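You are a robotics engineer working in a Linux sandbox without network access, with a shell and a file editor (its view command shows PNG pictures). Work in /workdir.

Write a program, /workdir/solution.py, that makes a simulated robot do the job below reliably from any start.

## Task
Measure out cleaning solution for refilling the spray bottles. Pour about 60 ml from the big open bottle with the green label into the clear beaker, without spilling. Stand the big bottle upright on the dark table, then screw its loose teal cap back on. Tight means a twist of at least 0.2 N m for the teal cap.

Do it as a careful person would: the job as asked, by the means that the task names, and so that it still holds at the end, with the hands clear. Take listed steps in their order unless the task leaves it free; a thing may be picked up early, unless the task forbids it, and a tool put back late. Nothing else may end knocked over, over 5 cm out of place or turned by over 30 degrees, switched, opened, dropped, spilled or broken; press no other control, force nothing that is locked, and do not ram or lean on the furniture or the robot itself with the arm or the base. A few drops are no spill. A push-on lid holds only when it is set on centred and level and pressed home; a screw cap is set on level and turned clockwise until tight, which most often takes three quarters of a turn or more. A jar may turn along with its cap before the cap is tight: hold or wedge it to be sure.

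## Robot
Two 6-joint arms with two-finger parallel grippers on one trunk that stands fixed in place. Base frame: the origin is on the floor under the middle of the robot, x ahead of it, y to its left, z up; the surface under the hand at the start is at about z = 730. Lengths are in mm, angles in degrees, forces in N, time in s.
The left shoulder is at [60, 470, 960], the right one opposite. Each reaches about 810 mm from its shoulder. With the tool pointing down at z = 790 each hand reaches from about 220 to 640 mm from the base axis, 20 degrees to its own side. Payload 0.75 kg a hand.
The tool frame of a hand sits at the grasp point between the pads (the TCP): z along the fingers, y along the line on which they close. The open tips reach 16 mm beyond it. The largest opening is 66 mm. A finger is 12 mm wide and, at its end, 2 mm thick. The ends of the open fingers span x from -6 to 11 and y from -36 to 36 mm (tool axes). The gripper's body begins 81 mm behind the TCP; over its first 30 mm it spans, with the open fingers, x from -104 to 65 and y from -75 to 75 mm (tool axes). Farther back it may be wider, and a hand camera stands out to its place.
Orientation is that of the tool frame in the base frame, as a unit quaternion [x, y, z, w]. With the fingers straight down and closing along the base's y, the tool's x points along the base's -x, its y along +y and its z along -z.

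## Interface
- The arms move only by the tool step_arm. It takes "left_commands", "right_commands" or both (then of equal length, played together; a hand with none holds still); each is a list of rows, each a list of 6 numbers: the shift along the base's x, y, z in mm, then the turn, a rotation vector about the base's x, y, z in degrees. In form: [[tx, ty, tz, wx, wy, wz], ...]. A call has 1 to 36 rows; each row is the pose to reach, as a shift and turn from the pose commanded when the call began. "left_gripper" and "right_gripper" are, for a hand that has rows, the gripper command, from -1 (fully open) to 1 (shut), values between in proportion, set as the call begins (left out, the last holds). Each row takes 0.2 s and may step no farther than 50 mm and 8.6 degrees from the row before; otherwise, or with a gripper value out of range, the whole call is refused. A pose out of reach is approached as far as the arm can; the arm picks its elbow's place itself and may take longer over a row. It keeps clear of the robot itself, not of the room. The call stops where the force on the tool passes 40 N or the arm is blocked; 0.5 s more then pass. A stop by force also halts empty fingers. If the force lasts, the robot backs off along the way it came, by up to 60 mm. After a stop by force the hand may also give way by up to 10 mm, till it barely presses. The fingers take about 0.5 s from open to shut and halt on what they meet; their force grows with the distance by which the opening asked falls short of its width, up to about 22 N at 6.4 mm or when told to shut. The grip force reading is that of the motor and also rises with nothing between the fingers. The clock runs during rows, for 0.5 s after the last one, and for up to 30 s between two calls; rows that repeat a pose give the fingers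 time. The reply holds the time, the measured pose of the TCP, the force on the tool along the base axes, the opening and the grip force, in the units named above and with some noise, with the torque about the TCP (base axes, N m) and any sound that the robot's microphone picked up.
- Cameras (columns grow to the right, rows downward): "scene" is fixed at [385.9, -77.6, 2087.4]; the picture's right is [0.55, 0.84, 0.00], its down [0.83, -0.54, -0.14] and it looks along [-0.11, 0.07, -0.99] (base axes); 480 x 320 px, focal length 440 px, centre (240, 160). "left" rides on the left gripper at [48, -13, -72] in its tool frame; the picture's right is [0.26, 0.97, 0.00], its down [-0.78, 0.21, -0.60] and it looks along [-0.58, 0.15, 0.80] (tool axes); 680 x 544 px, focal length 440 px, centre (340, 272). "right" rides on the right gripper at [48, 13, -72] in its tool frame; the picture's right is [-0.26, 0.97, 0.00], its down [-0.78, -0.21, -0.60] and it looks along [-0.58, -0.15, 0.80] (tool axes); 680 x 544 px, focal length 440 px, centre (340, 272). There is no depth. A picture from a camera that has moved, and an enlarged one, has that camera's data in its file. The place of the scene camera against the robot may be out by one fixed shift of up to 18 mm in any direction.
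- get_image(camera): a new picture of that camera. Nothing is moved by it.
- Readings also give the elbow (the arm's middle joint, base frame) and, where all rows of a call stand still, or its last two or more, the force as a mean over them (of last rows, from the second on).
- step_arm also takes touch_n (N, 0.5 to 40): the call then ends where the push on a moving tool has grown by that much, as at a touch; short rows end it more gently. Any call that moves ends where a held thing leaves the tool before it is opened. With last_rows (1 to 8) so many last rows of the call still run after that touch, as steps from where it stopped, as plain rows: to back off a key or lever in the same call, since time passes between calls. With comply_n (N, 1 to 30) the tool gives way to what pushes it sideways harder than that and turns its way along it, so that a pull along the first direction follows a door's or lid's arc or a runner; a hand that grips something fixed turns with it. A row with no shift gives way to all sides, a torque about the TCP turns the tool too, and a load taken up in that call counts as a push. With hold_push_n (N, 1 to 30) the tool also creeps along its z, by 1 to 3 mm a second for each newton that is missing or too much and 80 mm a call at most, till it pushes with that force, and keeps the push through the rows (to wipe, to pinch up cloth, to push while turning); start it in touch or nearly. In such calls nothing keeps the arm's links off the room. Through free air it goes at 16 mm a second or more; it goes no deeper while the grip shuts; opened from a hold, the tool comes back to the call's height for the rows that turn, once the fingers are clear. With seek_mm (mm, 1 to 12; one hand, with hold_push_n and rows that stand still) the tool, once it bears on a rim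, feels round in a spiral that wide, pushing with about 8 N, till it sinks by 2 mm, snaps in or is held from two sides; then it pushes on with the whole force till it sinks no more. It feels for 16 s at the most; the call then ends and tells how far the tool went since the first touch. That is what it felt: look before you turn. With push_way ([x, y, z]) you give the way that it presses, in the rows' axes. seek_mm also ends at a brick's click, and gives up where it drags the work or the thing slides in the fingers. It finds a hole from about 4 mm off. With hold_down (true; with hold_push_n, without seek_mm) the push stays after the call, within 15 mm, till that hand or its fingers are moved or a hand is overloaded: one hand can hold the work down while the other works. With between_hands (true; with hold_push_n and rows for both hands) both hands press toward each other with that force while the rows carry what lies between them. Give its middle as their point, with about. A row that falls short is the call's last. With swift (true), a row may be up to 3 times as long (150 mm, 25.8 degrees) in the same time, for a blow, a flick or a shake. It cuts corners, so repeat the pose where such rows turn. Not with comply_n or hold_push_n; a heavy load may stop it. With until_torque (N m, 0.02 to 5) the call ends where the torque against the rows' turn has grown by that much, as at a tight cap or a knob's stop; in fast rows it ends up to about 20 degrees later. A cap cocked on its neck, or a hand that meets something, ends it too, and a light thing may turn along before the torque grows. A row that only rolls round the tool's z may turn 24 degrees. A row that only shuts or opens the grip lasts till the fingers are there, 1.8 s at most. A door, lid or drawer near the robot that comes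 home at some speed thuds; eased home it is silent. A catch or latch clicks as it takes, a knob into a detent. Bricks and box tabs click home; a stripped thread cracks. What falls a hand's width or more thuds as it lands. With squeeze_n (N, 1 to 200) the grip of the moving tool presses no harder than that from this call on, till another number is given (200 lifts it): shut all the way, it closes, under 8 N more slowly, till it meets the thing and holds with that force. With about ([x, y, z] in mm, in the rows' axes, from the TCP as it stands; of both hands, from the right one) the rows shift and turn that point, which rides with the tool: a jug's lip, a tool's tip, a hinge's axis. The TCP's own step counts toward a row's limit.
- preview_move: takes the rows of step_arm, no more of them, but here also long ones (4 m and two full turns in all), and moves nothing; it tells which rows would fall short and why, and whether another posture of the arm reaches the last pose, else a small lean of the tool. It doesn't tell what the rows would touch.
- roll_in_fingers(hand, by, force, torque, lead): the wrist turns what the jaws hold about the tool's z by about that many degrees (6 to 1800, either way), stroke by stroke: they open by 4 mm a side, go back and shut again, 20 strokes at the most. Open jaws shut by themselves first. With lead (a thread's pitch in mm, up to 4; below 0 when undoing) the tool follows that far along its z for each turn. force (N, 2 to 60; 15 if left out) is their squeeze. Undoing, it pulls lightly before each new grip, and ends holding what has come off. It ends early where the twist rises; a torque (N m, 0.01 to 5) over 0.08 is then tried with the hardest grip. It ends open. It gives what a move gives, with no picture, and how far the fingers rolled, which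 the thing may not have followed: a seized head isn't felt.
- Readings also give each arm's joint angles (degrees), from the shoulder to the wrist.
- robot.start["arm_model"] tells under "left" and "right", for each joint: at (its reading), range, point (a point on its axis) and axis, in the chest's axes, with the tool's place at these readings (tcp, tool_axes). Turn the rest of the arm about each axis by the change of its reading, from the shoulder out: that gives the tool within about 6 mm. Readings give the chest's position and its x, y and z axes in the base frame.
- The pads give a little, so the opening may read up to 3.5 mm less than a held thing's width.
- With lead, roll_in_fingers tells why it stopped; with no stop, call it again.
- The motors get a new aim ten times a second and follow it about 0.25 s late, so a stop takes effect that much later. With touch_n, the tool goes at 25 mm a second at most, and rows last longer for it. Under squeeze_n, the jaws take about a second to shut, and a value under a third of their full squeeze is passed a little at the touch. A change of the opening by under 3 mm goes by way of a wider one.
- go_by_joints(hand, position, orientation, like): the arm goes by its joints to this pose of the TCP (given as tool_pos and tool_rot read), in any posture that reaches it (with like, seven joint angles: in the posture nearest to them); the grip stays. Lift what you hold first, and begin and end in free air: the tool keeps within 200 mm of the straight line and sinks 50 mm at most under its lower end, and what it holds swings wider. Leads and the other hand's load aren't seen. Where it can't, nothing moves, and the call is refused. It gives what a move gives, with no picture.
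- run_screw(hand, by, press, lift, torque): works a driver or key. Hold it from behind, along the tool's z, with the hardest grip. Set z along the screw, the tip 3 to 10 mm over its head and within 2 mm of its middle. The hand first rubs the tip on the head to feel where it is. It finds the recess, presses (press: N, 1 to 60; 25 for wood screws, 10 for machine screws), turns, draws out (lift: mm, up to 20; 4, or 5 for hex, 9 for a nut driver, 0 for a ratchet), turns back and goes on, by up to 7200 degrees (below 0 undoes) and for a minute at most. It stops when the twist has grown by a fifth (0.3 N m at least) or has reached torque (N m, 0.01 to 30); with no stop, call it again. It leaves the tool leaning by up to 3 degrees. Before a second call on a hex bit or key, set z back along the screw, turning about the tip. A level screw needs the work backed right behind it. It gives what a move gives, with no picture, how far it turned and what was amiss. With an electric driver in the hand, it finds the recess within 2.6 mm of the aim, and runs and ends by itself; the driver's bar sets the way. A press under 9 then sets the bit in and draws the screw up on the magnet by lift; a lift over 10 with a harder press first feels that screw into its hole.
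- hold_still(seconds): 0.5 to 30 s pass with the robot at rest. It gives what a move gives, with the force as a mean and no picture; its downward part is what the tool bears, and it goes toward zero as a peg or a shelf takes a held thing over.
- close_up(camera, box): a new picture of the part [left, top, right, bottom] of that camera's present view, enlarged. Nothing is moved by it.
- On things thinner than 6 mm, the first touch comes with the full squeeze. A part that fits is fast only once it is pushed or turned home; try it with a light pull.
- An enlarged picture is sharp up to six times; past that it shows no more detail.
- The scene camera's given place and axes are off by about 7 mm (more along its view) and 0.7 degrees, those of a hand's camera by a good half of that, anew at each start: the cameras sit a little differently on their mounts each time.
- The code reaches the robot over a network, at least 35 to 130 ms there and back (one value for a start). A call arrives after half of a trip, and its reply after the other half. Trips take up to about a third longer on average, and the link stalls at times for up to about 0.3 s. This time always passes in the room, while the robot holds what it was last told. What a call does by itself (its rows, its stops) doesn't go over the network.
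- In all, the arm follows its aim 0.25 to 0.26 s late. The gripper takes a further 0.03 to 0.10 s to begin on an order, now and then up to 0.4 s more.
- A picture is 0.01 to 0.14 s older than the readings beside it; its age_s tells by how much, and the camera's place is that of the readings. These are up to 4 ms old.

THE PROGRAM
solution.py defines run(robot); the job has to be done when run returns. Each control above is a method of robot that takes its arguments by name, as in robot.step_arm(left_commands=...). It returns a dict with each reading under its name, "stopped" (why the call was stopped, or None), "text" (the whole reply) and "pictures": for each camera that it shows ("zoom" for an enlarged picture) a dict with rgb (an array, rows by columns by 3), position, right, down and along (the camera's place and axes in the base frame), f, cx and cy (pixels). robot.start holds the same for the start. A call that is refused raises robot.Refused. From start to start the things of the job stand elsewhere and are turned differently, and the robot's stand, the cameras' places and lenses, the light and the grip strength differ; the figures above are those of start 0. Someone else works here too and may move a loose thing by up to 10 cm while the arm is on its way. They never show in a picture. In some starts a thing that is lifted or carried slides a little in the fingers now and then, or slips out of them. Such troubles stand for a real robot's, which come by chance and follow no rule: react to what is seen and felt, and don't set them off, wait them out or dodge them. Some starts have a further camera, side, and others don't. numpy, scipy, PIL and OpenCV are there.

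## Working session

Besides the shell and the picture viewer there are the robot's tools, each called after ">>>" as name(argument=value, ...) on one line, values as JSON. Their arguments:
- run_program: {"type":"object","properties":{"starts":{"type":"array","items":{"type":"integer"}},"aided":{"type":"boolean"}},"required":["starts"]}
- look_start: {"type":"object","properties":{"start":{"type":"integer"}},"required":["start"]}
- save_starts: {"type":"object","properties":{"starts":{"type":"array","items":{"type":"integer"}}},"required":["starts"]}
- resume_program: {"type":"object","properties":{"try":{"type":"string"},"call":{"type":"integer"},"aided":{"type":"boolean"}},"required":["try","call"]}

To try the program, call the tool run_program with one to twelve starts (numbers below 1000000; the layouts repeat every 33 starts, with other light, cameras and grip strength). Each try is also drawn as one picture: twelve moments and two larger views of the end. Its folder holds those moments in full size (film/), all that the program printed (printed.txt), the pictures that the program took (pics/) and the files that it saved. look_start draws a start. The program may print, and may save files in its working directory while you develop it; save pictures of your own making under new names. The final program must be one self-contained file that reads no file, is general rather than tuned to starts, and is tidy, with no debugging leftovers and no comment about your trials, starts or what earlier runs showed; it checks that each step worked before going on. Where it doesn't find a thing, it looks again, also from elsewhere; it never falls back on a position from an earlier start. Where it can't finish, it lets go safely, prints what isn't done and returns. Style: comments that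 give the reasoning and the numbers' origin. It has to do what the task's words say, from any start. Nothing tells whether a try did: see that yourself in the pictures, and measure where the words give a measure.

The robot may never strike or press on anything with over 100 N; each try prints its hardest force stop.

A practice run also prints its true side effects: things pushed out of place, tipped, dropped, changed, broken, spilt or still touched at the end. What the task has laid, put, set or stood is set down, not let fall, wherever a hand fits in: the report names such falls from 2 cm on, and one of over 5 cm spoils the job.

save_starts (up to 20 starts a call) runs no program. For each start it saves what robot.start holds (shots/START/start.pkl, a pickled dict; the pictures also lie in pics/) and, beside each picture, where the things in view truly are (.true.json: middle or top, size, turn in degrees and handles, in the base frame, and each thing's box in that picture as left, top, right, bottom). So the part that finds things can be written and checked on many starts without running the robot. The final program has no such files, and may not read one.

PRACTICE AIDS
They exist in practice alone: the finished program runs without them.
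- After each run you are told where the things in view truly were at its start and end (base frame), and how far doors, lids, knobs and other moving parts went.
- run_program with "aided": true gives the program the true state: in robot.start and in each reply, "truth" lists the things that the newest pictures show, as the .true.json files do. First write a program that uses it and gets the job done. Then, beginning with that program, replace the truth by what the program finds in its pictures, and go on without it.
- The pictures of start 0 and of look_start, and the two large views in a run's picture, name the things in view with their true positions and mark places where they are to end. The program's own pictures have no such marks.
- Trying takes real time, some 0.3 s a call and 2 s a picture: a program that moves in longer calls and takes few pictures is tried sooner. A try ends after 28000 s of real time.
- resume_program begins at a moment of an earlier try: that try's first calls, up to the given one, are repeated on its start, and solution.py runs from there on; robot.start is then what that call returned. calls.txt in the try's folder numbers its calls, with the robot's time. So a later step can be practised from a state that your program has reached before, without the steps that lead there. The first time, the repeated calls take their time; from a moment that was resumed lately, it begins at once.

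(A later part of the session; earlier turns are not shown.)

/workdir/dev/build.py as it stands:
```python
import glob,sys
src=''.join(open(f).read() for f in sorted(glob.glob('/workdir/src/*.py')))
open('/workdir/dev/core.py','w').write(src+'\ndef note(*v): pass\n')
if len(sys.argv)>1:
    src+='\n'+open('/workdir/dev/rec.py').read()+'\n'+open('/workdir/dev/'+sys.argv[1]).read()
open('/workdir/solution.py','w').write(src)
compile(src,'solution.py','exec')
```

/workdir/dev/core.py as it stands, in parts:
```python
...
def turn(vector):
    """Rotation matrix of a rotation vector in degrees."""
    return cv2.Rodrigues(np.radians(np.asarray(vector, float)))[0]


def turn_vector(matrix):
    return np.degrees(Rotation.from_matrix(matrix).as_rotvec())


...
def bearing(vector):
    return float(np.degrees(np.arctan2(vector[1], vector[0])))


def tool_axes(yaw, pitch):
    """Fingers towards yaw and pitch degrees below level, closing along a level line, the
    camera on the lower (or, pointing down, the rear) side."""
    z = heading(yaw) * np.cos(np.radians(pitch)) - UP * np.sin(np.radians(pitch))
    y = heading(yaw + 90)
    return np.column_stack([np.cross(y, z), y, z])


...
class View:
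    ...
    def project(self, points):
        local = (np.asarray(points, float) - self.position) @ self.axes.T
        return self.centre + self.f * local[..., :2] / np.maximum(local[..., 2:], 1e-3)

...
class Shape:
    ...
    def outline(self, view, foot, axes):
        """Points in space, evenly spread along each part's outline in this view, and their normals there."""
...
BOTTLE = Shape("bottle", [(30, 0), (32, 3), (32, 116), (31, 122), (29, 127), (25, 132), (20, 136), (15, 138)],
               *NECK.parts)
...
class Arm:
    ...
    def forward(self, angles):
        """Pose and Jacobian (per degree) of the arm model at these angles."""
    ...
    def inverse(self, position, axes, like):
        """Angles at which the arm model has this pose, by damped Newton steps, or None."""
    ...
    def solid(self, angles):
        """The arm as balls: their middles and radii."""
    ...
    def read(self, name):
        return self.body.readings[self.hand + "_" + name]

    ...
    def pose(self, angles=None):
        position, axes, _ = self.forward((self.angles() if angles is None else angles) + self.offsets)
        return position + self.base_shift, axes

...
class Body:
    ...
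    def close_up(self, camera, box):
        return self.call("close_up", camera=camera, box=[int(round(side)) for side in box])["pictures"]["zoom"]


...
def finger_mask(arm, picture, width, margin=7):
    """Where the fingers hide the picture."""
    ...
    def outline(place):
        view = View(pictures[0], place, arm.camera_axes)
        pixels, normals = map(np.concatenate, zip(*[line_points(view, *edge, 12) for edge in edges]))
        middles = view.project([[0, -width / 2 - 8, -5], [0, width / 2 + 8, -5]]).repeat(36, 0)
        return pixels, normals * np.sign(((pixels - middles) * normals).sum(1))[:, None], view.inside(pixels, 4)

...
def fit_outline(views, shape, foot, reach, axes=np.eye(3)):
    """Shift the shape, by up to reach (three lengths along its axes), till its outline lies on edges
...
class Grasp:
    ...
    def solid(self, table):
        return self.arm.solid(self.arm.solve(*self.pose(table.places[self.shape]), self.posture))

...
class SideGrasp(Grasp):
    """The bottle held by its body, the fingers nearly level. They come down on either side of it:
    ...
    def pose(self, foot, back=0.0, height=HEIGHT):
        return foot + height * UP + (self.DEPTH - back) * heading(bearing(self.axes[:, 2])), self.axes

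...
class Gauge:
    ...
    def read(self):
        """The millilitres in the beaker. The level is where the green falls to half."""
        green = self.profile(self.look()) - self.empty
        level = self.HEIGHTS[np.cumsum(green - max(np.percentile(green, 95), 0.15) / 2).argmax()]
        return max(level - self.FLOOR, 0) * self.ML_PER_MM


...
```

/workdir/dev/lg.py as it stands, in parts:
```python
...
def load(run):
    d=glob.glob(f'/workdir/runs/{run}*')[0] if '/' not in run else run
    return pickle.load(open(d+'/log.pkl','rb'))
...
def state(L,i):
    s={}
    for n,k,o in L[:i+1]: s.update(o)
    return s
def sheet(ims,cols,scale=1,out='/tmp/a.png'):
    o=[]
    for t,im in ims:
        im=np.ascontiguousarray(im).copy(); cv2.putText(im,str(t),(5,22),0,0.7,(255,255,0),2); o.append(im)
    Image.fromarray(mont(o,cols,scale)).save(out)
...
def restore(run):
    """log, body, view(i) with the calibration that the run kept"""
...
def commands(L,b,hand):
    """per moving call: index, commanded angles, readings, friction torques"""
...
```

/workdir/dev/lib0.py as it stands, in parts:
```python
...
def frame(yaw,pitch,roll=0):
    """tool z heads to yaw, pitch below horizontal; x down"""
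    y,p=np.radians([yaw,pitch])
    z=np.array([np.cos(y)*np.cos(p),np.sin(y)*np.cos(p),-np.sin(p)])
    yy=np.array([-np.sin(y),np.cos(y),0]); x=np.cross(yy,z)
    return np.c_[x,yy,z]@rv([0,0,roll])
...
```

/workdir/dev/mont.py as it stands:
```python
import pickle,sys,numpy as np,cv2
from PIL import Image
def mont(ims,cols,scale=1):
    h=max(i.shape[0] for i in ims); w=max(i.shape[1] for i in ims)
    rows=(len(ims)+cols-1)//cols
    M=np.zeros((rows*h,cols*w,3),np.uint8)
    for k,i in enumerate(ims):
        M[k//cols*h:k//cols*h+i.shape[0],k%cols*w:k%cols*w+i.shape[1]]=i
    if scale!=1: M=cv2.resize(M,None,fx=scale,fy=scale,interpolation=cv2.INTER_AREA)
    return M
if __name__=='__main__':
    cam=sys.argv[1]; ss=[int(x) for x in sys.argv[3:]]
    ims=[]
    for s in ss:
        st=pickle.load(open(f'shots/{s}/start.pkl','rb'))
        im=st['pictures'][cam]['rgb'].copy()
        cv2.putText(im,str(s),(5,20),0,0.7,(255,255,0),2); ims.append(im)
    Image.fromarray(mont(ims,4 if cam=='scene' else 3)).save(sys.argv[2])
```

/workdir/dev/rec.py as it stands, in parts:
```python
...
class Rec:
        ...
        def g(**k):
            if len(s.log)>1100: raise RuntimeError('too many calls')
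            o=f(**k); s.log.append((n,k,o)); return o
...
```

View /workdir/runs/034_start169/film.png

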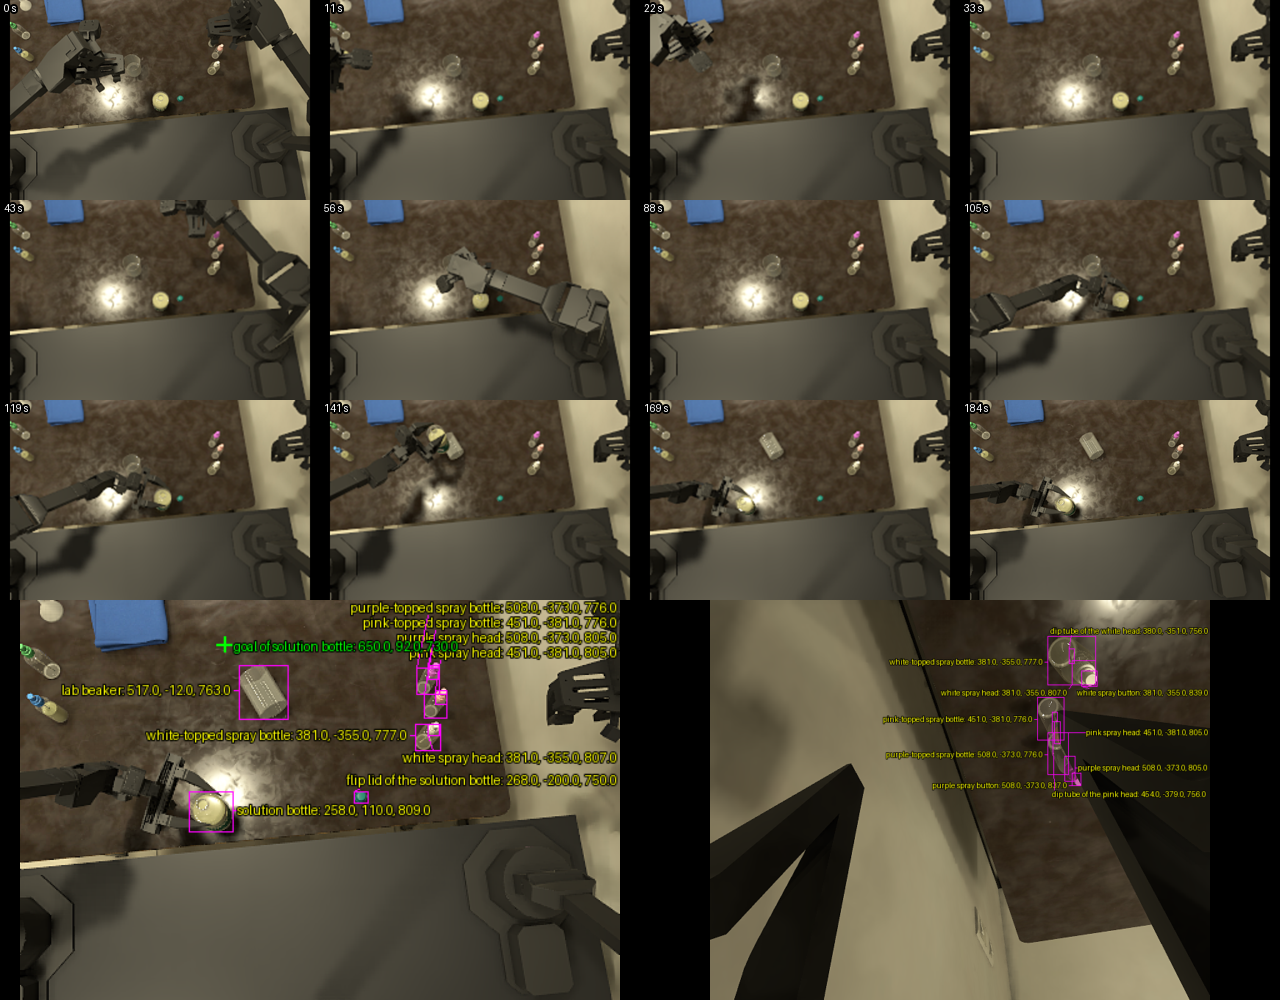

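```bash
cd /workdir && cat dev/lg.py; python3 - <<'E'
import pickle,numpy as np
np.set_printoptions(suppress=True,linewidth=200,precision=1)
L=pickle.load(open('runs/034_start169/log.pkl','rb'))
for i in range(84,116):
    n,k,o=L[i]
    if n=='step_arm':
        print(i,len(k['left_commands']),np.array(k['left_commands'][-1]),o['time_s'],o['left_tool_pos'],o['left_wrist_force'],o['left_joint angles'],o['left_width'],[l for l in o['text'].splitlines() if 'sound' in l.lower() or 'heard' in l.lower()])
    else: print(i,n,k)
E
```

```text
import pickle,sys,numpy as np,cv2,glob
from PIL import Image
from mont import mont
np.set_printoptions(suppress=True,linewidth=200,precision=2)
def load(run):
    d=glob.glob(f'/workdir/runs/{run}*')[0] if '/' not in run else run
    return pickle.load(open(d+'/log.pkl','rb'))
def pics(L): return [(i,k.get('camera'),n,list(o['pictures'].values())[0]) for i,(n,k,o) in enumerate(L) if n in('get_image','close_up')]
def state(L,i):
    s={}
    for n,k,o in L[:i+1]: s.update(o)
    return s
def sheet(ims,cols,scale=1,out='/tmp/a.png'):
    o=[]
    for t,im in ims:
        im=np.ascontiguousarray(im).copy(); cv2.putText(im,str(t),(5,22),0,0.7,(255,255,0),2); o.append(im)
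    Image.fromarray(mont(o,cols,scale)).save(out)
if __name__=='__main__':
    L=load(sys.argv[1]); P=pics(L)
    if len(sys.argv)==2: print(' '.join(f"{i}{c[0]}{'z' if n=='close_up' else ''}" for i,c,n,p in P))
    else:
        D={i:p for i,c,n,p in P}
        sheet([(i,D[int(i)]['rgb']) for i in sys.argv[4:]],int(sys.argv[2]),float(sys.argv[3]))
def restore(run):
    """log, body, view(i) with the calibration that the run kept"""
    import core
    d=glob.glob(f'/workdir/runs/{run}*')[0]; L=load(d); K=pickle.load(open(d+'/keep.pkl','rb'))
    class R: start=K.get('start',L[0][2])
    b=core.Body(R)
    b.scene.position,b.scene.axes,A=K['cal']
    for a,x in zip(b.arms.values(),A):
        a.offsets,a.camera_place,a.camera_axes=x[:3]
        if len(x)>3: a.base_shift=x[3]
    def view(i):
        b.readings=state(L,i); n,k,o=L[i]; p=list(o['pictures'].values())[0]
        if k['camera']=='scene': return b.scene_view(p)
        a=b.arms[k['camera']]; v=a.view(p); v.hidden=core.finger_mask(a,p,a.read('width')); return v
    return L,b,view
def rings(v,c,prof,col=(255,0,0),im=None,n=48,A=None):
    im=np.ascontiguousarray(v.rgb).copy() if im is None else im
    a=np.linspace(0,2*np.pi,n,endpoint=False)
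    for r,z in prof:
        for p in v.project(np.array([c[0],c[1],730+z])+r*np.stack([np.cos(a),np.sin(a),0*a],1)):
            if np.abs(p).max()<5000: cv2.circle(im,tuple(int(x) for x in np.round(p*8)),6,col,-1,cv2.LINE_AA,3)
    return im
def crop(im,u,h,s=1):
    u=np.int32(u); im=np.pad(im,((h,h),(h,h),(0,0))); u=np.clip(u,0,[im.shape[1]-2*h,im.shape[0]-2*h])
    return cv2.resize(im[u[1]:u[1]+2*h,u[0]:u[0]+2*h],None,fx=s,fy=s,interpolation=cv2.INTER_CUBIC)
def draw(v,shape,foot,axes=np.eye(3),im=None,col=(255,0,0)):
    im=np.ascontiguousarray(v.rgb).copy() if im is None else im
    for p in v.project(shape.outline(v,foot,axes,60)[0]):
        if np.abs(p).max()<5000: cv2.circle(im,tuple(int(x) for x in np.round(p*8)),7,col,-1,cv2.LINE_AA,3)
    return im
def commands(L,b,hand):
    """per moving call: index, commanded angles, readings, friction torques"""
    import core
    from scipy.spatial.transform import Rotation
    a=b.arms[hand]; cmd=None; out=[]; st={}
    for i,(n,k,o) in enumerate(L):
        st.update(o); b.readings=st
        if n=='go_by_joints' and k['hand']==hand: cmd=np.array(k['like'])
        elif n=='step_arm' and hand+'_commands' in k and cmd is not None and not o['stopped']:
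            for row in k[hand+'_commands'][:1]: p,A,_=a.forward(cmd)
            for row in k[hand+'_commands']: cmd=a.inverse(p+row[:3],core.turn(row[3:])@A,cmd)
        else: continue
        q=a.angles(); J=a.forward(q)[2]
        tau=np.degrees(J[:3]).T@np.array(a.read('wrist_force'))/1000+J[3:].T@np.array(a.read('torque'))
        out.append((i,cmd.copy(),q,tau,st['time_s']))
    return out
84 5 [-27.3 -63.4 -13.1  -0.1  -0.2   0.4] 105.2 [220.8, -123.1, 869.5] [-5.1, 12.2, 5.5] [59.0, 50.3, 0.0, 83.1, -73.7, -61.0, 44.8] 66.1 []
85 get_image {'camera': 'left'}
86 3 [ 0.7 -0.9 -4.9 -0.4  0.1 -0.1] 106.7 [221.3, -124.0, 863.1] [-9.5, 14.9, 8.0] [59.0, 51.2, 0.0, 82.6, -73.2, -61.0, 44.2] 66.1 []
87 9 [  0.1  -0.3 -56.1  -0.    0.3   0.2] 109.1 [221.1, -123.5, 807.8] [-8.4, 15.4, 9.9] [59.0, 59.2, 0.0, 79.3, -70.7, -62.7, 39.4] 66.1 []
88 4 [0. 0. 0. 0. 0. 0.] 110.8 [221.2, -124.2, 807.8] [-7.1, 11.5, 7.4] [59.0, 59.5, 0.0, 79.1, -70.3, -62.9, 39.2] 58.0 []
89 close_up {'camera': 'scene', 'box': [232, 130, 312, 184]}
90 close_up {'camera': 'scene', 'box': [156, 79, 236, 132]}
91 36 [  0.3   1.8 130.9  -0.5  -1.3   0.2] 119.0 [222.2, -124.4, 912.6] [11.3, -16.5, -13.7] [59.0, 44.5, 0.0, 83.7, -77.1, -58.8, 51.2] 57.8 []
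92 8 [ 0.9 -1.1 28.6 -0.4 -0.5  0.1] 121.2 [222.0, -124.4, 934.6] [-1.1, 3.1, -12.2] [59.1, 41.8, 0.0, 83.7, -79.1, -58.2, 54.6] 57.8 []
93 4 [-0.8  0.8  7.8 -0.7  0.5  0. ] 122.7 [222.9, -124.9, 943.9] [2.7, -4.9, -11.1] [59.1, 41.0, 0.0, 83.7, -78.8, -58.0, 55.1] 57.8 []
94 close_up {'camera': 'scene', 'box': [232, 130, 312, 184]}
95 close_up {'camera': 'scene', 'box': [156, 79, 236, 132]}
96 30 [255.9 134.3 -13.8  -1.6   0.8  59.5] 129.6 [474.3, 8.9, 955.2] [-12.6, 12.5, 0.2] [43.9, 31.3, 0.0, 102.0, -21.4, -38.2, 14.1] 57.8 []
97 close_up {'camera': 'scene', 'box': [232, 130, 312, 184]}
98 close_up {'camera': 'scene', 'box': [156, 79, 236, 132]}
99 go_by_joints {'hand': 'right', 'position': [293.6520200091818, -475.8803987742574, 1108.01217565197], 'like': [0.5489452449547916, -23.000708035483246, 0.0, 103.74523343752969, -2.322800969206251, 99.23140879620397, 2.7597511922032254], 'orientation': [0.023139180992426255, 0.9995314147835941, -0.0200025474320771, 0.001194679845744914]}
100 close_up {'camera': 'scene', 'box': [232, 130, 312, 184]}
101 19 [-252.4   96.9    1.8    2.4   -0.8  -61.6] 145.5 [228.9, 105.7, 956.3] [10.2, -7.5, -12.0] [35.9, 17.7, 0.0, 126.3, -88.8, -78.9, 35.8] 57.7 []
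102 close_up {'camera': 'scene', 'box': [232, 130, 312, 184]}
103 10 [   5.3   -3.8 -136.4   -0.     2.7    0.6] 148.3 [231.3, 98.2, 864.6] [6.5, -5.9, -4.8] [36.4, 38.0, 0.0, 122.6, -83.8, -84.0, 18.5] 57.6 []
104 close_up {'camera': 'scene', 'box': [232, 130, 312, 184]}
105 2 [ 0.9  4.1 17.7  2.  -2.   2.8] 158.5 [228.4, 102.7, 872.9] [9.9, -6.9, -15.1] [36.5, 33.2, 0.0, 126.2, -83.3, -79.8, 20.2] 57.4 []
106 close_up {'camera': 'scene', 'box': [232, 130, 312, 184]}
107 4 [  0.1  -0.4 -48.    0.3   1.6  -0. ] 160.1 [232.0, 98.8, 864.8] [-0.3, -0.8, -0.3] [36.5, 37.2, 0.0, 124.5, -81.4, -83.1, 17.4] 58.1 []
108 close_up {'camera': 'scene', 'box': [232, 130, 312, 184]}
109 2 [-2.   4.9 11.6  2.1 -1.1  0. ] 170.4 [228.9, 105.7, 867.3] [9.4, -7.6, -16.2] [36.0, 34.5, 0.0, 126.3, -83.2, -80.5, 19.7] 56.4 []
110 close_up {'camera': 'scene', 'box': [232, 130, 312, 184]}
111 4 [ -0.3  -2.7 -43.    0.2   0.9  -0.2] 172.0 [231.9, 98.7, 865.9] [4.7, -4.7, -6.0] [36.4, 37.4, 0.0, 124.1, -81.7, -83.7, 17.6] 56.6 []
112 close_up {'camera': 'scene', 'box': [232, 130, 312, 184]}
113 2 [-1.8  5.   9.8  2.8 -1.3  0.5] 182.5 [228.3, 105.6, 867.0] [8.8, -6.6, -16.0] [36.0, 34.5, 0.0, 126.4, -83.1, -80.6, 19.5] 55.9 []
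114 close_up {'camera': 'scene', 'box': [232, 130, 312, 184]}
115 4 [ -0.3  -2.8 -42.8   0.1   0.8  -0.3] 184.0 [228.9, 100.6, 866.7] [3.6, -4.2, -4.9] [36.5, 36.9, 0.0, 124.7, -82.2, -83.4, 17.9] 56.1 []
```

```bash
cd /workdir && python3 dev/lg.py 034_start169 3 0.8 75 79 83 90 95 98; ls runs/034_start169/film; python3 - <<'E'
import pickle,numpy as np
L=pickle.load(open('/workdir/runs/034_start169/log.pkl','rb'))
print(L[96][2]['text']); print([k for k in L[96][2]])
for i,(n,k,o) in enumerate(L):
    if any(w in o.get('text','').lower() for w in('thud','sound','heard','click')): print(i,o['text'][-200:])
E
```

```text
00_0s.png
01_11s.png
02_22s.png
03_33s.png
04_43s.png
05_56s.png
06_88s.png
07_105s.png
08_119s.png
09_141s.png
10_169s.png
11_184s.png
time_s: 129.6
left_tool_pos: [474.3, 8.9, 955.2]
left_tool_rot: [0.365, 0.653, -0.31, 0.587]
left_wrist_force: [-12.6, 12.5, 0.2]
left_torque: [-0.28, -0.23, -0.18]
left_width: 57.8
left_gripper_force: 30.8
left_joint angles: [43.9, 31.3, 0.0, 102.0, -21.4, -38.2, 14.1]
left_elbow: [209.3, 327.2, 1185.4]
right_tool_pos: [298.4, -470.1, 1103.7]
right_tool_rot: [0.0, 1.0, -0.001, 0.006]
right_wrist_force: [1.9, 0.0, 1.0]
right_torque: [-0.03, -0.01, 0.0]
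right_width: 66.0
right_gripper_force: 0.1
right_joint angles: [0.1, -22.7, 0.0, 104.3, -0.1, 97.7, 0.0]
right_elbow: [0.1, -469.5, 1261.5]
left joints allow a turn about the tool's z of: [190.0, -160.0]
chest position: [0.0, -0.0, 959.9]
chest axes: [[1.0, 0.0, -0.0001], [0.0, 1.0, 0.0], [0.0001, 0.0, 1.0]]
['stopped', 'text', 'time_s', 'left_tool_pos', 'left_tool_rot', 'left_wrist_force', 'left_torque', 'left_width', 'left_gripper_force', 'left_joint angles', 'left_elbow', 'right_tool_pos', 'right_tool_rot', 'right_wrist_force', 'right_torque', 'right_width', 'right_gripper_force', 'right_joint angles', 'right_elbow', "left joints allow a turn about the tool's z of", 'chest position', 'chest axes', 'pictures']
```

View /tmp/a.png

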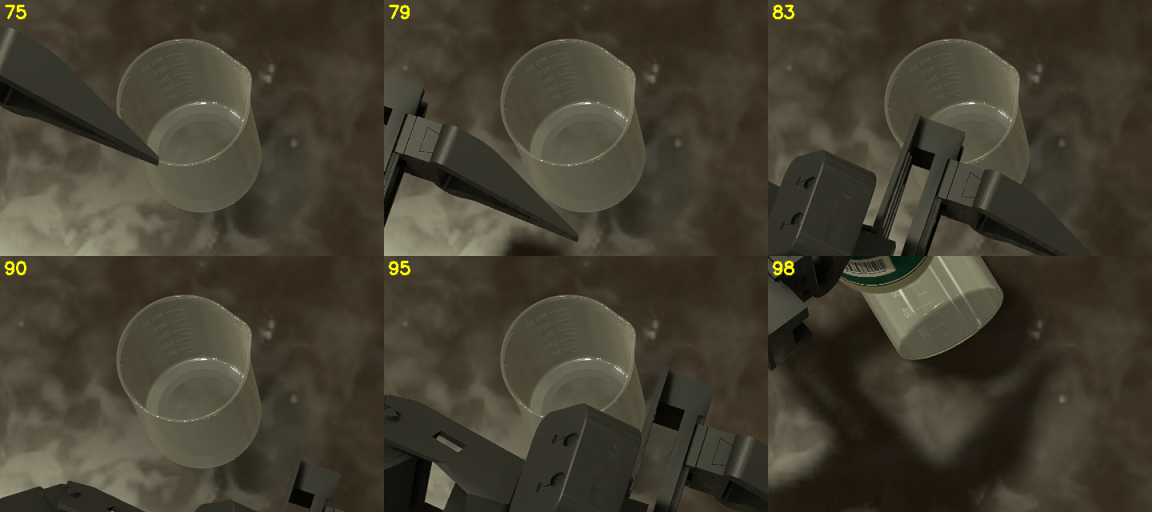

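```bash
cd /workdir && cat > /tmp/t.py <<'E'
import sys; sys.path.insert(0,'/workdir/dev')
from lg import *
import core; from core import *
L,b,view=restore('034_start169'); a=b.arms['left']; print('offsets',a.offsets,a.base_shift)
C={i:(c,q) for i,c,q,t,_ in commands(L,b,'left')}
for i in (87,88,91,92,93,96,101,103): print(i,'cmd-q',C[i][0]-C[i][1],'true',a.pose(C[i][1])[0])
cmd=C[93][0]; p,A,_=a.forward(cmd)
for k,row in enumerate(L[96][1]['left_commands']):
    cmd=a.inverse(p+row[:3],turn(row[3:])@A,cmd); P,R=a.pose(cmd); pts,r=a.solid(cmd)
    d=np.linalg.norm(pts[:,:2]-[420,-5],axis=1)-r
    print(k,cmd.round(1),P.round(0),'lowest over beaker',(pts[:,2]-r)[d<40].min().round() if (d<40).any() else '')
E
python3 /tmp/t.py
```

```text
offsets [-1.73 -0.59  0.    0.11  3.47  2.43 -0.49] [ 0.08  2.15 -2.85]
87 cmd-q [ 0.1  -0.5   0.   -0.63  0.6  -0.19 -0.36] true [ 252.11 -122.46  810.58]
88 cmd-q [ 0.06 -0.74  0.   -0.43  0.21  0.03 -0.14] true [ 252.27 -123.16  810.55]
91 cmd-q [ 0.01 -3.41  0.    0.11  0.55 -0.15  0.05] true [ 252.04 -122.65  917.72]
92 cmd-q [-0.01 -3.59  0.   -0.67  0.58  0.03  0.1 ] true [ 251.45 -122.49  940.38]
93 cmd-q [ 0.   -3.44  0.   -0.42  0.89 -0.46 -0.15] true [ 252.34 -122.85  949.78]
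96 cmd-q [-0.23 -0.79  0.   -1.04  0.16 -0.04 -0.19] true [494.74  30.12 951.58]
101 cmd-q [ 0.27 -2.5   0.    0.14  0.54 -0.41  0.15] true [252.71 107.36 956.96]Traceback (most recent call last):
  File "/tmp/t.py", line 6, in <module>
    for i in (87,88,91,92,93,96,101,103): print(i,'cmd-q',C[i][0]-C[i][1],'true',a.pose(C[i][1])[0])
                                                          ~^^^
KeyError: 103
```

```bash
cd /workdir && sed -i 's/,101,103)/,101)/' /tmp/t.py && python3 /tmp/t.py | tail -31
```

```text
101 cmd-q [ 0.27 -2.5   0.    0.14  0.54 -0.41  0.15] true [252.71 107.36 956.96]
0 [ 58.6  37.1   0.   84.6 -77.3 -57.6  54.3] [ 259. -120.  987.] lowest over beaker 
1 [ 58.3  36.7   0.   85.4 -76.6 -57.2  53.6] [ 263. -117.  987.] lowest over beaker 
2 [ 57.9  36.3   0.   86.2 -75.9 -56.8  53. ] [ 267. -115.  987.] lowest over beaker 
3 [ 57.6  35.9   0.   87.  -75.1 -56.4  52.3] [ 271. -112.  987.] lowest over beaker 
4 [ 57.3  35.5   0.   87.7 -74.4 -56.   51.7] [ 275. -110.  987.] lowest over beaker 
5 [ 57.   35.1   0.   88.5 -73.6 -55.6  51.1] [ 279. -107.  987.] lowest over beaker 
6 [ 56.7  34.8   0.   89.1 -72.9 -55.2  50.4] [ 283. -104.  987.] lowest over beaker 965.0
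7 [ 56.3  34.4   0.   89.8 -72.1 -54.8  49.8] [ 287. -102.  987.] lowest over beaker 965.0
8 [ 56.   34.1   0.   90.5 -71.3 -54.5  49.2] [291. -99. 987.] lowest over beaker 964.0
9 [ 55.6  33.6   0.   91.4 -70.2 -53.9  48.3] [297. -96. 987.] lowest over beaker 962.0
10 [ 55.1  33.1   0.   92.3 -69.  -53.3  47.3] [303. -92. 987.] lowest over beaker 962.0
11 [ 54.7  32.7   0.   93.2 -67.8 -52.8  46.4] [309. -88. 987.] lowest over beaker 962.0
12 [ 54.2  32.2   0.   94.  -66.6 -52.3  45.5] [315. -84. 987.] lowest over beaker 962.0
13 [ 53.8  31.8   0.   94.8 -65.3 -51.7  44.6] [322. -80. 987.] lowest over beaker 961.0
14 [ 53.3  31.4   0.   95.5 -64.1 -51.2  43.7] [328. -76. 987.] lowest over beaker 961.0
15 [ 52.5  30.7   0.   96.9 -61.6 -50.2  41.8] [340. -68. 987.] lowest over beaker 961.0
16 [ 51.6  30.    0.   98.1 -59.  -49.2  40. ] [352. -61. 987.] lowest over beaker 919.0
17 [ 50.8  29.5   0.   99.2 -56.3 -48.2  38.1] [364. -53. 987.] lowest over beaker 919.0
18 [ 50.1  29.    0.  100.1 -53.6 -47.2  36.2] [376. -45. 987.] lowest over beaker 919.0
19 [ 49.3  28.6   0.  100.9 -50.8 -46.2  34.3] [388. -38. 987.] lowest over beaker 919.0
20 [ 48.6  28.2   0.  101.5 -47.9 -45.3  32.3] [400. -30. 988.] lowest over beaker 967.0
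21 [ 47.9  27.9   0.  102.1 -44.9 -44.3  30.3] [413. -22. 988.] lowest over beaker 967.0
22 [ 47.2  27.7   0.  102.4 -41.9 -43.4  28.2] [425. -15. 988.] lowest over beaker 977.0
23 [ 46.6  27.6   0.  102.6 -38.7 -42.5  26.1] [437.  -7. 988.] lowest over beaker 975.0
24 [ 45.9  27.6   0.  102.7 -35.4 -41.6  23.8] [449.   1. 988.] lowest over beaker 967.0
25 [ 45.3  27.6   0.  102.  -32.1 -40.7  21.5] [463.   7. 994.] lowest over beaker 971.0
26 [ 44.7  30.1   0.  101.8 -28.6 -39.9  19.1] [476.  14. 968.] lowest over beaker 947.0
27 [ 44.2  30.3   0.  101.5 -25.  -39.   16.6] [488.  22. 968.] lowest over beaker 948.0
28 [ 43.7  30.5   0.  101.  -21.2 -38.2  13.9] [500.  29. 968.] lowest over beaker 948.0
29 [ 43.7  30.5   0.  101.  -21.2 -38.2  13.9] [500.  29. 968.] lowest over beaker 948.0
```

```bash
cd /workdir && cat > dev/e26.py <<'E'
def go(r):
    L=_pk.load(open('/workdir/runs/034_start169/log.pkl','rb'))
    rows=np.array(L[96][1]['left_commands']); done=np.zeros(6); i=0
    for j in (8,14,17,20,23,26,30):
        R=[np.concatenate([x[:3]-done[:3],turn_vector(turn(x[3:])@turn(done[3:]).T)]).tolist() for x in rows[i:j]]
        o=r.step_arm(left_commands=R); done=rows[j-1]; i=j
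        print(j,o['time_s'],o['left_tool_pos'],o['left_joint angles'],o['stopped'])
        r.close_up(camera='scene',box=[120,40,280,160])
E
python3 dev/build.py e26.py
```

```text
(no output)
```

>>> resume_program(try="034_start169", call=95)

```text
start 169: the program ran to its end; ended at 134 s after 14 calls; force stops 0; side effects: beaker tipped; beaker was pushed out of place; solution bottle is still touched; picture: runs/035_start169/film.png
truly, at the start (base frame, mm): solution bottle middle [254.0, -112.0, 808.0], turned -69.0 degrees; lab beaker middle [422.0, -11.0, 777.0], turned 109.0 degrees; dark table top [650.0, 92.0, 730.0], turned 180.0 degrees; white spray button middle [381.0, -355.0, 839.0], slid to -0.0 (shut 0.0, open 5.0); white spray head middle [381.0, -355.0, 807.0], turned 70.0 degrees; pink spray button middle [451.0, -381.0, 837.0], slid to -0.0 (shut 0.0, open 5.0); pink spray head middle [451.0, -381.0, 805.0], turned -140.0 degrees; purple spray button middle [508.0, -373.0, 837.0], slid to -0.0 (shut 0.0, open 5.0); purple spray head middle [508.0, -373.0, 805.0], turned -30.0 degrees; white-topped spray bottle middle [381.0, -355.0, 777.0], turned 70.0 degrees; dip tube of the white head middle [380.0, -351.0, 756.0], turned to -0.1 degrees (shut -32.0, open 32.0); pink-topped spray bottle middle [451.0, -381.0, 776.0], turned -140.0 degrees; dip tube of the pink head middle [454.0, -379.0, 756.0], turned to -0.1 degrees (shut -32.0, open 32.0); purple-topped spray bottle middle [508.0, -373.0, 776.0], turned -30.0 degrees; dip tube of the purple head middle [504.0, -375.0, 756.0], turned to -0.1 degrees (shut -32.0, open 32.0); flip lid of the solution bottle middle [268.0, -200.0, 750.0], turned to -0.0 degrees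 (shut 0.0, open 150.0)
truly, at the end (base frame, mm): solution bottle middle [497.0, 26.0, 894.0], turned -16.0 degrees; lab beaker middle [511.0, 13.0, 764.0], turned 126.0 degrees; dark table top [650.0, 92.0, 730.0], turned 180.0 degrees; white spray button middle [381.0, -355.0, 839.0], slid to -0.0 (shut 0.0, open 5.0); white spray head middle [381.0, -355.0, 807.0], turned 70.0 degrees; pink spray button middle [451.0, -381.0, 837.0], slid to -0.0 (shut 0.0, open 5.0); pink spray head middle [451.0, -381.0, 805.0], turned -140.0 degrees; purple spray button middle [508.0, -373.0, 837.0], slid to -0.0 (shut 0.0, open 5.0); white-topped spray bottle middle [381.0, -355.0, 777.0], turned 70.0 degrees; purple spray head middle [508.0, -373.0, 805.0], turned -30.0 degrees; dip tube of the white head middle [380.0, -351.0, 756.0], turned to -0.1 degrees (shut -32.0, open 32.0); pink-topped spray bottle middle [451.0, -381.0, 776.0], turned -140.0 degrees; flip lid of the solution bottle middle [268.0, -200.0, 750.0], turned to -0.0 degrees (shut 0.0, open 150.0); teal cap middle [268.0, -200.0, 740.0], turned 180.0 degrees; dip tube of the pink head middle [454.0, -379.0, 756.0], turned to -0.1 degrees (shut -32.0, open 32.0); purple-topped spray bottle middle [508.0, -373.0, 776.0], turned -30.0 degrees
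truly, parts that move: white spray button slides from 0 (shut) to 5 (open) mm: -0 at the start, -0 to -0 on the way, -0 at the end; pink spray button slides from 0 (shut) to 5 (open) mm: -0 at the start, -0 to -0 on the way, -0 at the end; purple spray button slides from 0 (shut) to 5 (open) mm: -0 at the start, -0 to -0 on the way, -0 at the end; dip tube of the white head turns from -32 (shut) to 32 (open) degrees: -0.1 at the start, -0.1 to -0.1 on the way, -0.1 at the end; dip tube of the pink head turns from -32 (shut) to 32 (open) degrees: -0.1 at the start, -0.1 to -0.1 on the way, -0.1 at the end; dip tube of the purple head turns from -32 (shut) to 32 (open) degrees: -0.1 at the start, -0.1 to -0.1 on the way, -0.1 at the end; flip lid of the solution bottle turns from 0 (shut) to 150 (open) degrees: -0 at the start, -0 to -0 on the way, -0 at the end; blue spray button slides from 0 (shut) to 5 (open) mm: -0 at the start, -0 to -0 on the way, -0 at the end
8 124.3 [255.5, -108.0, 945.7] [56.5, 38.0, 0.0, 89.4, -73.3, -54.9, 50.2] None
14 126.3 [290.6, -88.2, 948.8] [53.8, 35.0, 0.0, 94.8, -66.4, -51.8, 44.8] None
17 127.6 [322.4, -72.3, 951.5] [51.7, 33.2, 0.0, 98.0, -59.9, -49.0, 40.4] None
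20 128.9 [359.6, -54.6, 953.4] [49.5, 31.9, 0.0, 100.4, -51.8, -45.9, 35.3] None
23 130.8 [397.8, -33.3, 954.3] [47.3, 31.0, 0.0, 102.2, -42.9, -43.2, 28.7] None
26 132.1 [436.9, -12.4, 955.7] [45.4, 30.8, 0.0, 102.5, -32.8, -40.4, 22.0] None
30 133.8 [475.2, 10.0, 954.9] [43.6, 31.4, 0.0, 101.9, -22.2, -38.1, 14.9] None
```

```bash
cd /workdir && python3 dev/lg.py 035_start169 3 0.8 2 4 6 8 10 12; cp /tmp/a.png /tmp/b.png; python3 dev/lg.py 034_start169 3 0.6 77 81 85; python3 - <<'E'
import pickle,numpy as np
L=pickle.load(open('/workdir/runs/034_start169/log.pkl','rb'))
for i in (87,88,91,92,93,96,101,103): print(i,L[i][2]['left_gripper_force'],L[i][2]['left_width'],L[i][2]['left_torque'],L[i][2]['left_wrist_force'])
import glob
for d in sorted(glob.glob('/workdir/runs/03[14]_*')):
    L=pickle.load(open(d+'/log.pkl','rb')); print(d[-3:],[(h[0],o[h+'_width'],o[h+'_gripper_force']) for n,k,o in L for h in('left','right') if k.get(h+'_gripper')==1])
E
```

```text
87 0.0 66.1 [0.3, -0.21, 0.14] [-8.4, 15.4, 9.9]
88 33.1 58.0 [-0.03, 0.03, -0.01] [-7.1, 11.5, 7.4]
91 31.4 57.8 [-0.27, 0.19, -0.16] [11.3, -16.5, -13.7]
92 31.1 57.8 [-0.25, 0.21, -0.21] [-1.1, 3.1, -12.2]
93 31.1 57.8 [0.23, -0.22, 0.29] [2.7, -4.9, -11.1]
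96 30.8 57.8 [-0.28, -0.23, -0.18] [-12.6, 12.5, 0.2]
101 30.4 57.7 [0.19, -0.15, 0.35] [10.2, -7.5, -12.0]
103 31.4 57.6 [-0.14, -0.1, 0.02] [6.5, -5.9, -4.8]
135 [('l', 58.1, 33.1), ('r', 24.7, 32.9), ('l', 57.5, 33.0), ('r', 23.9, 33.3), ('r', 23.3, 32.8)]
138 [('r', 57.6, 33.0), ('r', 57.4, 32.9), ('r', 57.9, 33.0), ('r', 24.8, 32.8), ('r', 24.0, 33.1), ('r', 23.3, 32.8), ('r', 23.3, 33.4)]
142 [('r', 58.3, 28.2), ('r', 24.7, 28.4), ('r', 24.5, 28.0), ('r', 24.7, 27.9), ('r', 24.0, 27.9), ('r', 24.1, 28.1)]
143 [('r', 58.3, 21.5), ('l', 58.6, 20.9), ('l', 58.4, 20.4), ('r', 24.3, 20.8), ('r', 23.8, 20.9)]
146 [('l', 20.4, 26.7), ('l', 58.4, 27.3), ('r', 24.7, 27.0), ('l', 57.8, 26.9), ('r', 23.9, 26.9), ('r', 24.1, 26.7)]
147 [('l', 58.5, 32.1), ('l', 24.6, 33.1), ('r', 57.6, 33.2), ('l', 24.5, 33.1), ('l', 24.4, 32.9)]
157 [('l', 20.1, 24.8), ('l', 58.0, 24.3), ('r', 23.9, 24.0), ('l', 58.3, 23.6), ('r', 24.8, 24.6), ('r', 24.3, 24.8)]
162 [('l', 58.2, 32.7), ('r', 24.3, 32.8), ('l', 58.8, 32.9), ('r', 23.6, 33.0), ('r', 23.9, 32.6)]
168 [('l', 58.5, 32.9), ('r', 24.6, 33.3), ('l', 58.0, 33.0), ('r', 24.5, 33.2), ('r', 23.6, 32.8)]
169 [('l', 58.0, 33.1)]
170 [('l', 58.7, 33.5), ('l', 58.4, 32.6), ('r', 23.4, 33.1), ('r', 23.8, 33.1)]
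171 [('r', 20.8, 31.6), ('r', 58.6, 32.0), ('r', 25.8, 32.2), ('l', 58.5, 32.0), ('r', 24.7, 31.5), ('r', 24.6, 32.0)]
175 [('r', 57.6, 32.8), ('r', 24.7, 33.2), ('r', 24.4, 33.2), ('r', 24.4, 33.4), ('r', 23.4, 32.5), ('r', 24.0, 32.7), ('r', 24.1, 32.9), ('r', 24.1, 33.4), ('r', 23.9, 33.1)]
179 [('l', 20.2, 22.2), ('l', 57.4, 21.5), ('r', 24.9, 22.0), ('l', 58.2, 21.8), ('r', 24.6, 22.2), ('r', 24.6, 21.9)]
```

View /tmp/b.png

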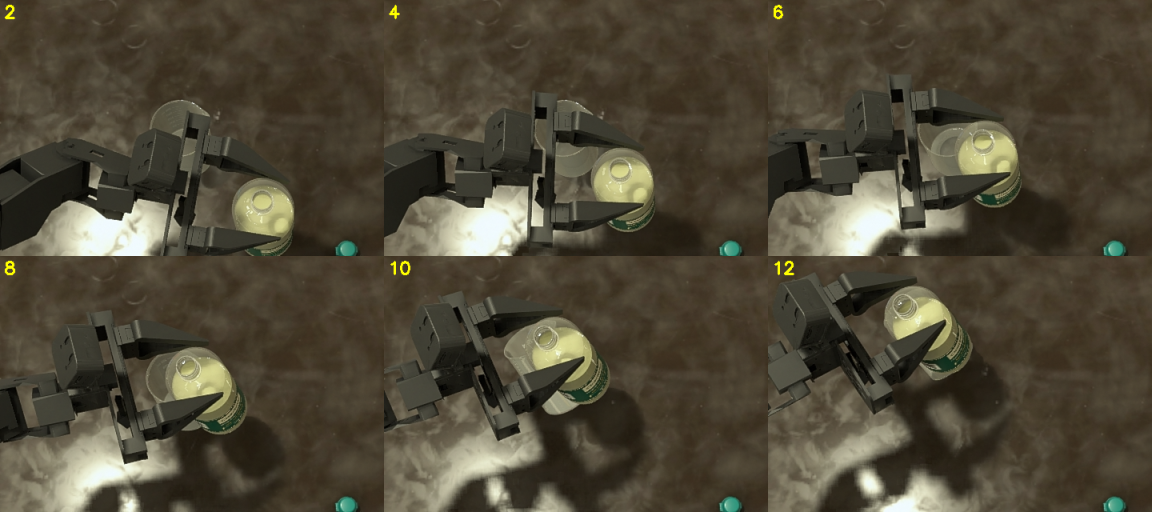

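```bash
cd /workdir; cat > dev/e26.py <<'E'
def go(r):
    L=_pk.load(open('/workdir/runs/034_start169/log.pkl','rb'))
    rows=np.array(L[91][1]['left_commands']); done=np.zeros(6); i=0
    r.get_image(camera='left')
    for j in (6,10,14,18,22,26,30,36):
        R=[np.concatenate([x[:3]-done[:3],turn_vector(turn(x[3:])@turn(done[3:]).T)]).tolist() for x in rows[i:j]]
        o=r.step_arm(left_commands=R); done=rows[j-1]; i=j
        print(j,o['time_s'],o['left_tool_pos'],o['left_width'],o['left_gripper_force'],o['stopped'])
        r.get_image(camera='left')
E
python3 dev/build.py e26.py
```

```text
(no output)
```

>>> resume_program(try="034_start169", call=88)

```text
start 169: the program ran to its end; ended at 124 s after 17 calls; force stops 0; side effects: solution bottle is still touched; picture: runs/036_start169/film.png
truly, at the start (base frame, mm): solution bottle middle [254.0, -112.0, 808.0], turned -69.0 degrees; lab beaker middle [422.0, -11.0, 777.0], turned 109.0 degrees; dark table top [650.0, 92.0, 730.0], turned 180.0 degrees; white spray button middle [381.0, -355.0, 839.0], slid to -0.0 (shut 0.0, open 5.0); white spray head middle [381.0, -355.0, 807.0], turned 70.0 degrees; pink spray button middle [451.0, -381.0, 837.0], slid to -0.0 (shut 0.0, open 5.0); pink spray head middle [451.0, -381.0, 805.0], turned -140.0 degrees; purple spray button middle [508.0, -373.0, 837.0], slid to -0.0 (shut 0.0, open 5.0); purple spray head middle [508.0, -373.0, 805.0], turned -30.0 degrees; white-topped spray bottle middle [381.0, -355.0, 777.0], turned 70.0 degrees; dip tube of the white head middle [380.0, -351.0, 756.0], turned to -0.1 degrees (shut -32.0, open 32.0); pink-topped spray bottle middle [451.0, -381.0, 776.0], turned -140.0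 degrees; dip tube of the pink head middle [454.0, -379.0, 756.0], turned to -0.1 degrees (shut -32.0, open 32.0); purple-topped spray bottle middle [508.0, -373.0, 776.0], turned -30.0 degrees; dip tube of the purple head middle [504.0, -375.0, 756.0], turned to -0.1 degrees (shut -32.0, open 32.0); flip lid of the solution bottle middle [268.0, -200.0, 750.0], turned to -0.0 degrees (shut 0.0, open 150.0)
truly, at the end (base frame, mm): solution bottle middle [254.0, -119.0, 867.0], turned -52.0 degrees; lab beaker middle [422.0, -11.0, 777.0], turned 109.0 degrees; dark table top [650.0, 92.0, 730.0], turned 180.0 degrees; flip lid of the solution bottle middle [268.0, -200.0, 750.0], turned to -0.0 degrees (shut 0.0, open 150.0); teal cap middle [268.0, -200.0, 740.0], turned 180.0 degrees; white spray button middle [381.0, -355.0, 839.0], slid to -0.0 (shut 0.0, open 5.0); white spray head middle [381.0, -355.0, 807.0], turned 70.0 degrees; white-topped spray bottle middle [381.0, -355.0, 777.0], turned 70.0 degrees; dip tube of the white head middle [380.0, -351.0, 756.0], turned to -0.1 degrees (shut -32.0, open 32.0); pink spray button middle [451.0, -381.0, 837.0], slid to -0.0 (shut 0.0, open 5.0); pink spray head middle [451.0, -381.0, 805.0], turned -140.0 degrees; purple spray button middle [508.0, -373.0, 837.0], slid to -0.0 (shut 0.0, open 5.0); pink-topped spray bottle middle [451.0, -381.0, 776.0], turned -140.0 degrees; purple spray head middle [508.0, -373.0, 805.0], turned -30.0 degrees; dip tube of the pink head middle [454.0, -379.0, 756.0], turned to -0.1 degrees (shut -32.0, open 32.0); purple-topped spray bottle middle [508.0, -373.0, 776.0], turned -30.0 degrees
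truly, parts that move: white spray button slides from 0 (shut) to 5 (open) mm: -0 at the start, -0 to -0 on the way, -0 at the end; pink spray button slides from 0 (shut) to 5 (open) mm: -0 at the start, -0 to -0 on the way, -0 at the end; purple spray button slides from 0 (shut) to 5 (open) mm: -0 at the start, -0 to -0 on the way, -0 at the end; dip tube of the white head turns from -32 (shut) to 32 (open) degrees: -0.1 at the start, -0.1 to -0.1 on the way, -0.1 at the end; dip tube of the pink head turns from -32 (shut) to 32 (open) degrees: -0.1 at the start, -0.1 to -0.1 on the way, -0.1 at the end; dip tube of the purple head turns from -32 (shut) to 32 (open) degrees: -0.1 at the start, -0.1 to -0.1 on the way, -0.1 at the end; flip lid of the solution bottle turns from 0 (shut) to 150 (open) degrees: -0 at the start, -0 to -0 on the way, -0 at the end; blue spray button slides from 0 (shut) to 5 (open) mm: -0 at the start, -0 to -0 on the way, -0 at the end
6 112.0 [220.2, -122.8, 813.5] 57.6 33.3 None
10 113.6 [220.1, -122.8, 824.1] 57.6 32.9 None
14 115.1 [220.4, -123.7, 836.7] 57.6 33.0 None
18 117.2 [221.8, -124.3, 855.6] 59.6 32.9 None
22 118.7 [221.1, -123.9, 863.2] 59.6 33.2 None
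26 120.3 [220.9, -123.3, 877.6] 59.6 33.0 None
30 121.8 [221.6, -124.4, 890.3] 59.6 32.7 None
36 123.8 [222.3, -124.2, 912.3] 59.6 32.8 None
```

```bash
cd /workdir && python3 dev/lg.py 036_start169 3 0.6 1 3 5 7 9 11 13 15 17
```

```text
(no output)
```

View /tmp/a.png

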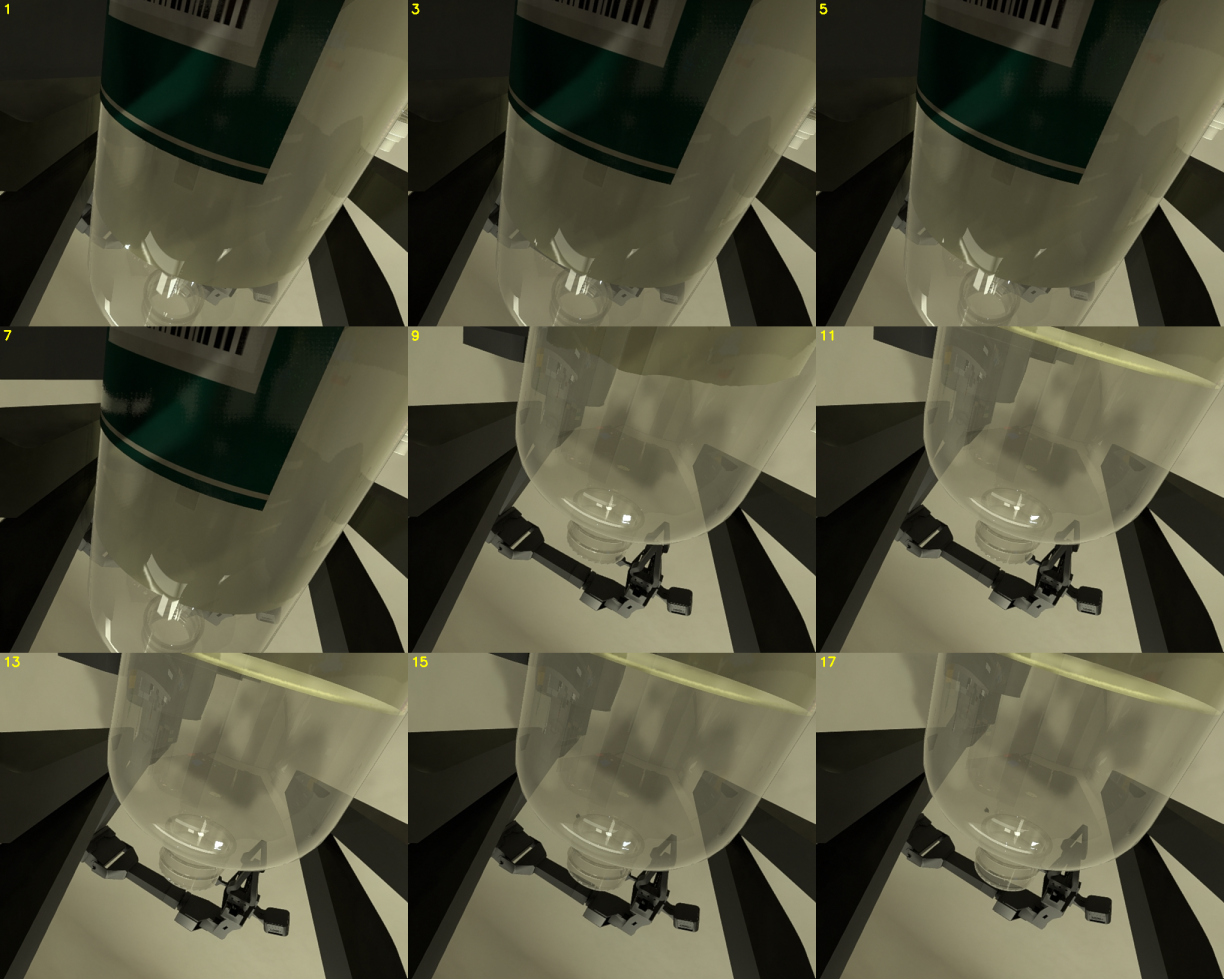

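```bash
cd /workdir; cat > dev/slide.py <<'E'
import sys; sys.path.insert(0,'/workdir/dev')
from lg import *
import core; from core import *
L0,b,view=restore('034_start169'); a=b.arms['left']
b.readings=state(L0,88); g=SideGrasp(a,BOTTLE,tool_axes(bearing(a.pose()[1][:,2]),8))
L=load('036_start169'); ims=[]
for i in (1,5,7,9,11,17):
    b.readings=state(L,i); p=L[i][2]['pictures']['left']; v=a.view(p); v.hidden=finger_mask(a,p,a.read('width'))
    pos,axes=a.pose(); frame=axes@g.axes.T; foot=pos-frame@g.pose(np.zeros(3))[0]
    t=time.time(); R=[fit_outline([v],BOTTLE,foot-s*frame[:,2],(4,4,6),frame) for s in range(0,80,10)]
    k=np.argmax([r[1] for r in R]); print(i,np.array([r[1] for r in R]),(R[k][0]-foot)@frame,round(time.time()-t,2))
    im=v.rgb.copy()
    for q in v.project(BOTTLE.outline(v,R[k][0],frame)[0]):
        if np.abs(q).max()<3000: cv2.circle(im,(int(q[0]),int(q[1])),2,(255,0,0),-1)
    ims.append((i,im))
sheet(ims,3,0.6)
E
python3 dev/slide.py
```

```text
1 [0.49 0.4  0.27 0.18 0.18 0.16 0.19 0.19] [ 1.67  3.89 -0.67] 0.68
5 [0.52 0.35 0.29 0.21 0.17 0.16 0.18 0.17] [ 1.67  4.   -1.56] 0.57
7 [0.52 0.34 0.31 0.21 0.16 0.16 0.19 0.2 ] [ 1.67  4.   -1.56] 0.52
9 [0.12 0.15 0.16 0.27 0.26 0.36 0.35 0.16] [ -0.33  -2.33 -50.  ] 0.46
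11 [0.11 0.1  0.15 0.26 0.25 0.36 0.32 0.21] [ -0.33  -2.33 -50.  ] 0.45
17 [0.11 0.11 0.12 0.25 0.22 0.38 0.37 0.26] [ -1.    -3.67 -48.89] 0.47
```

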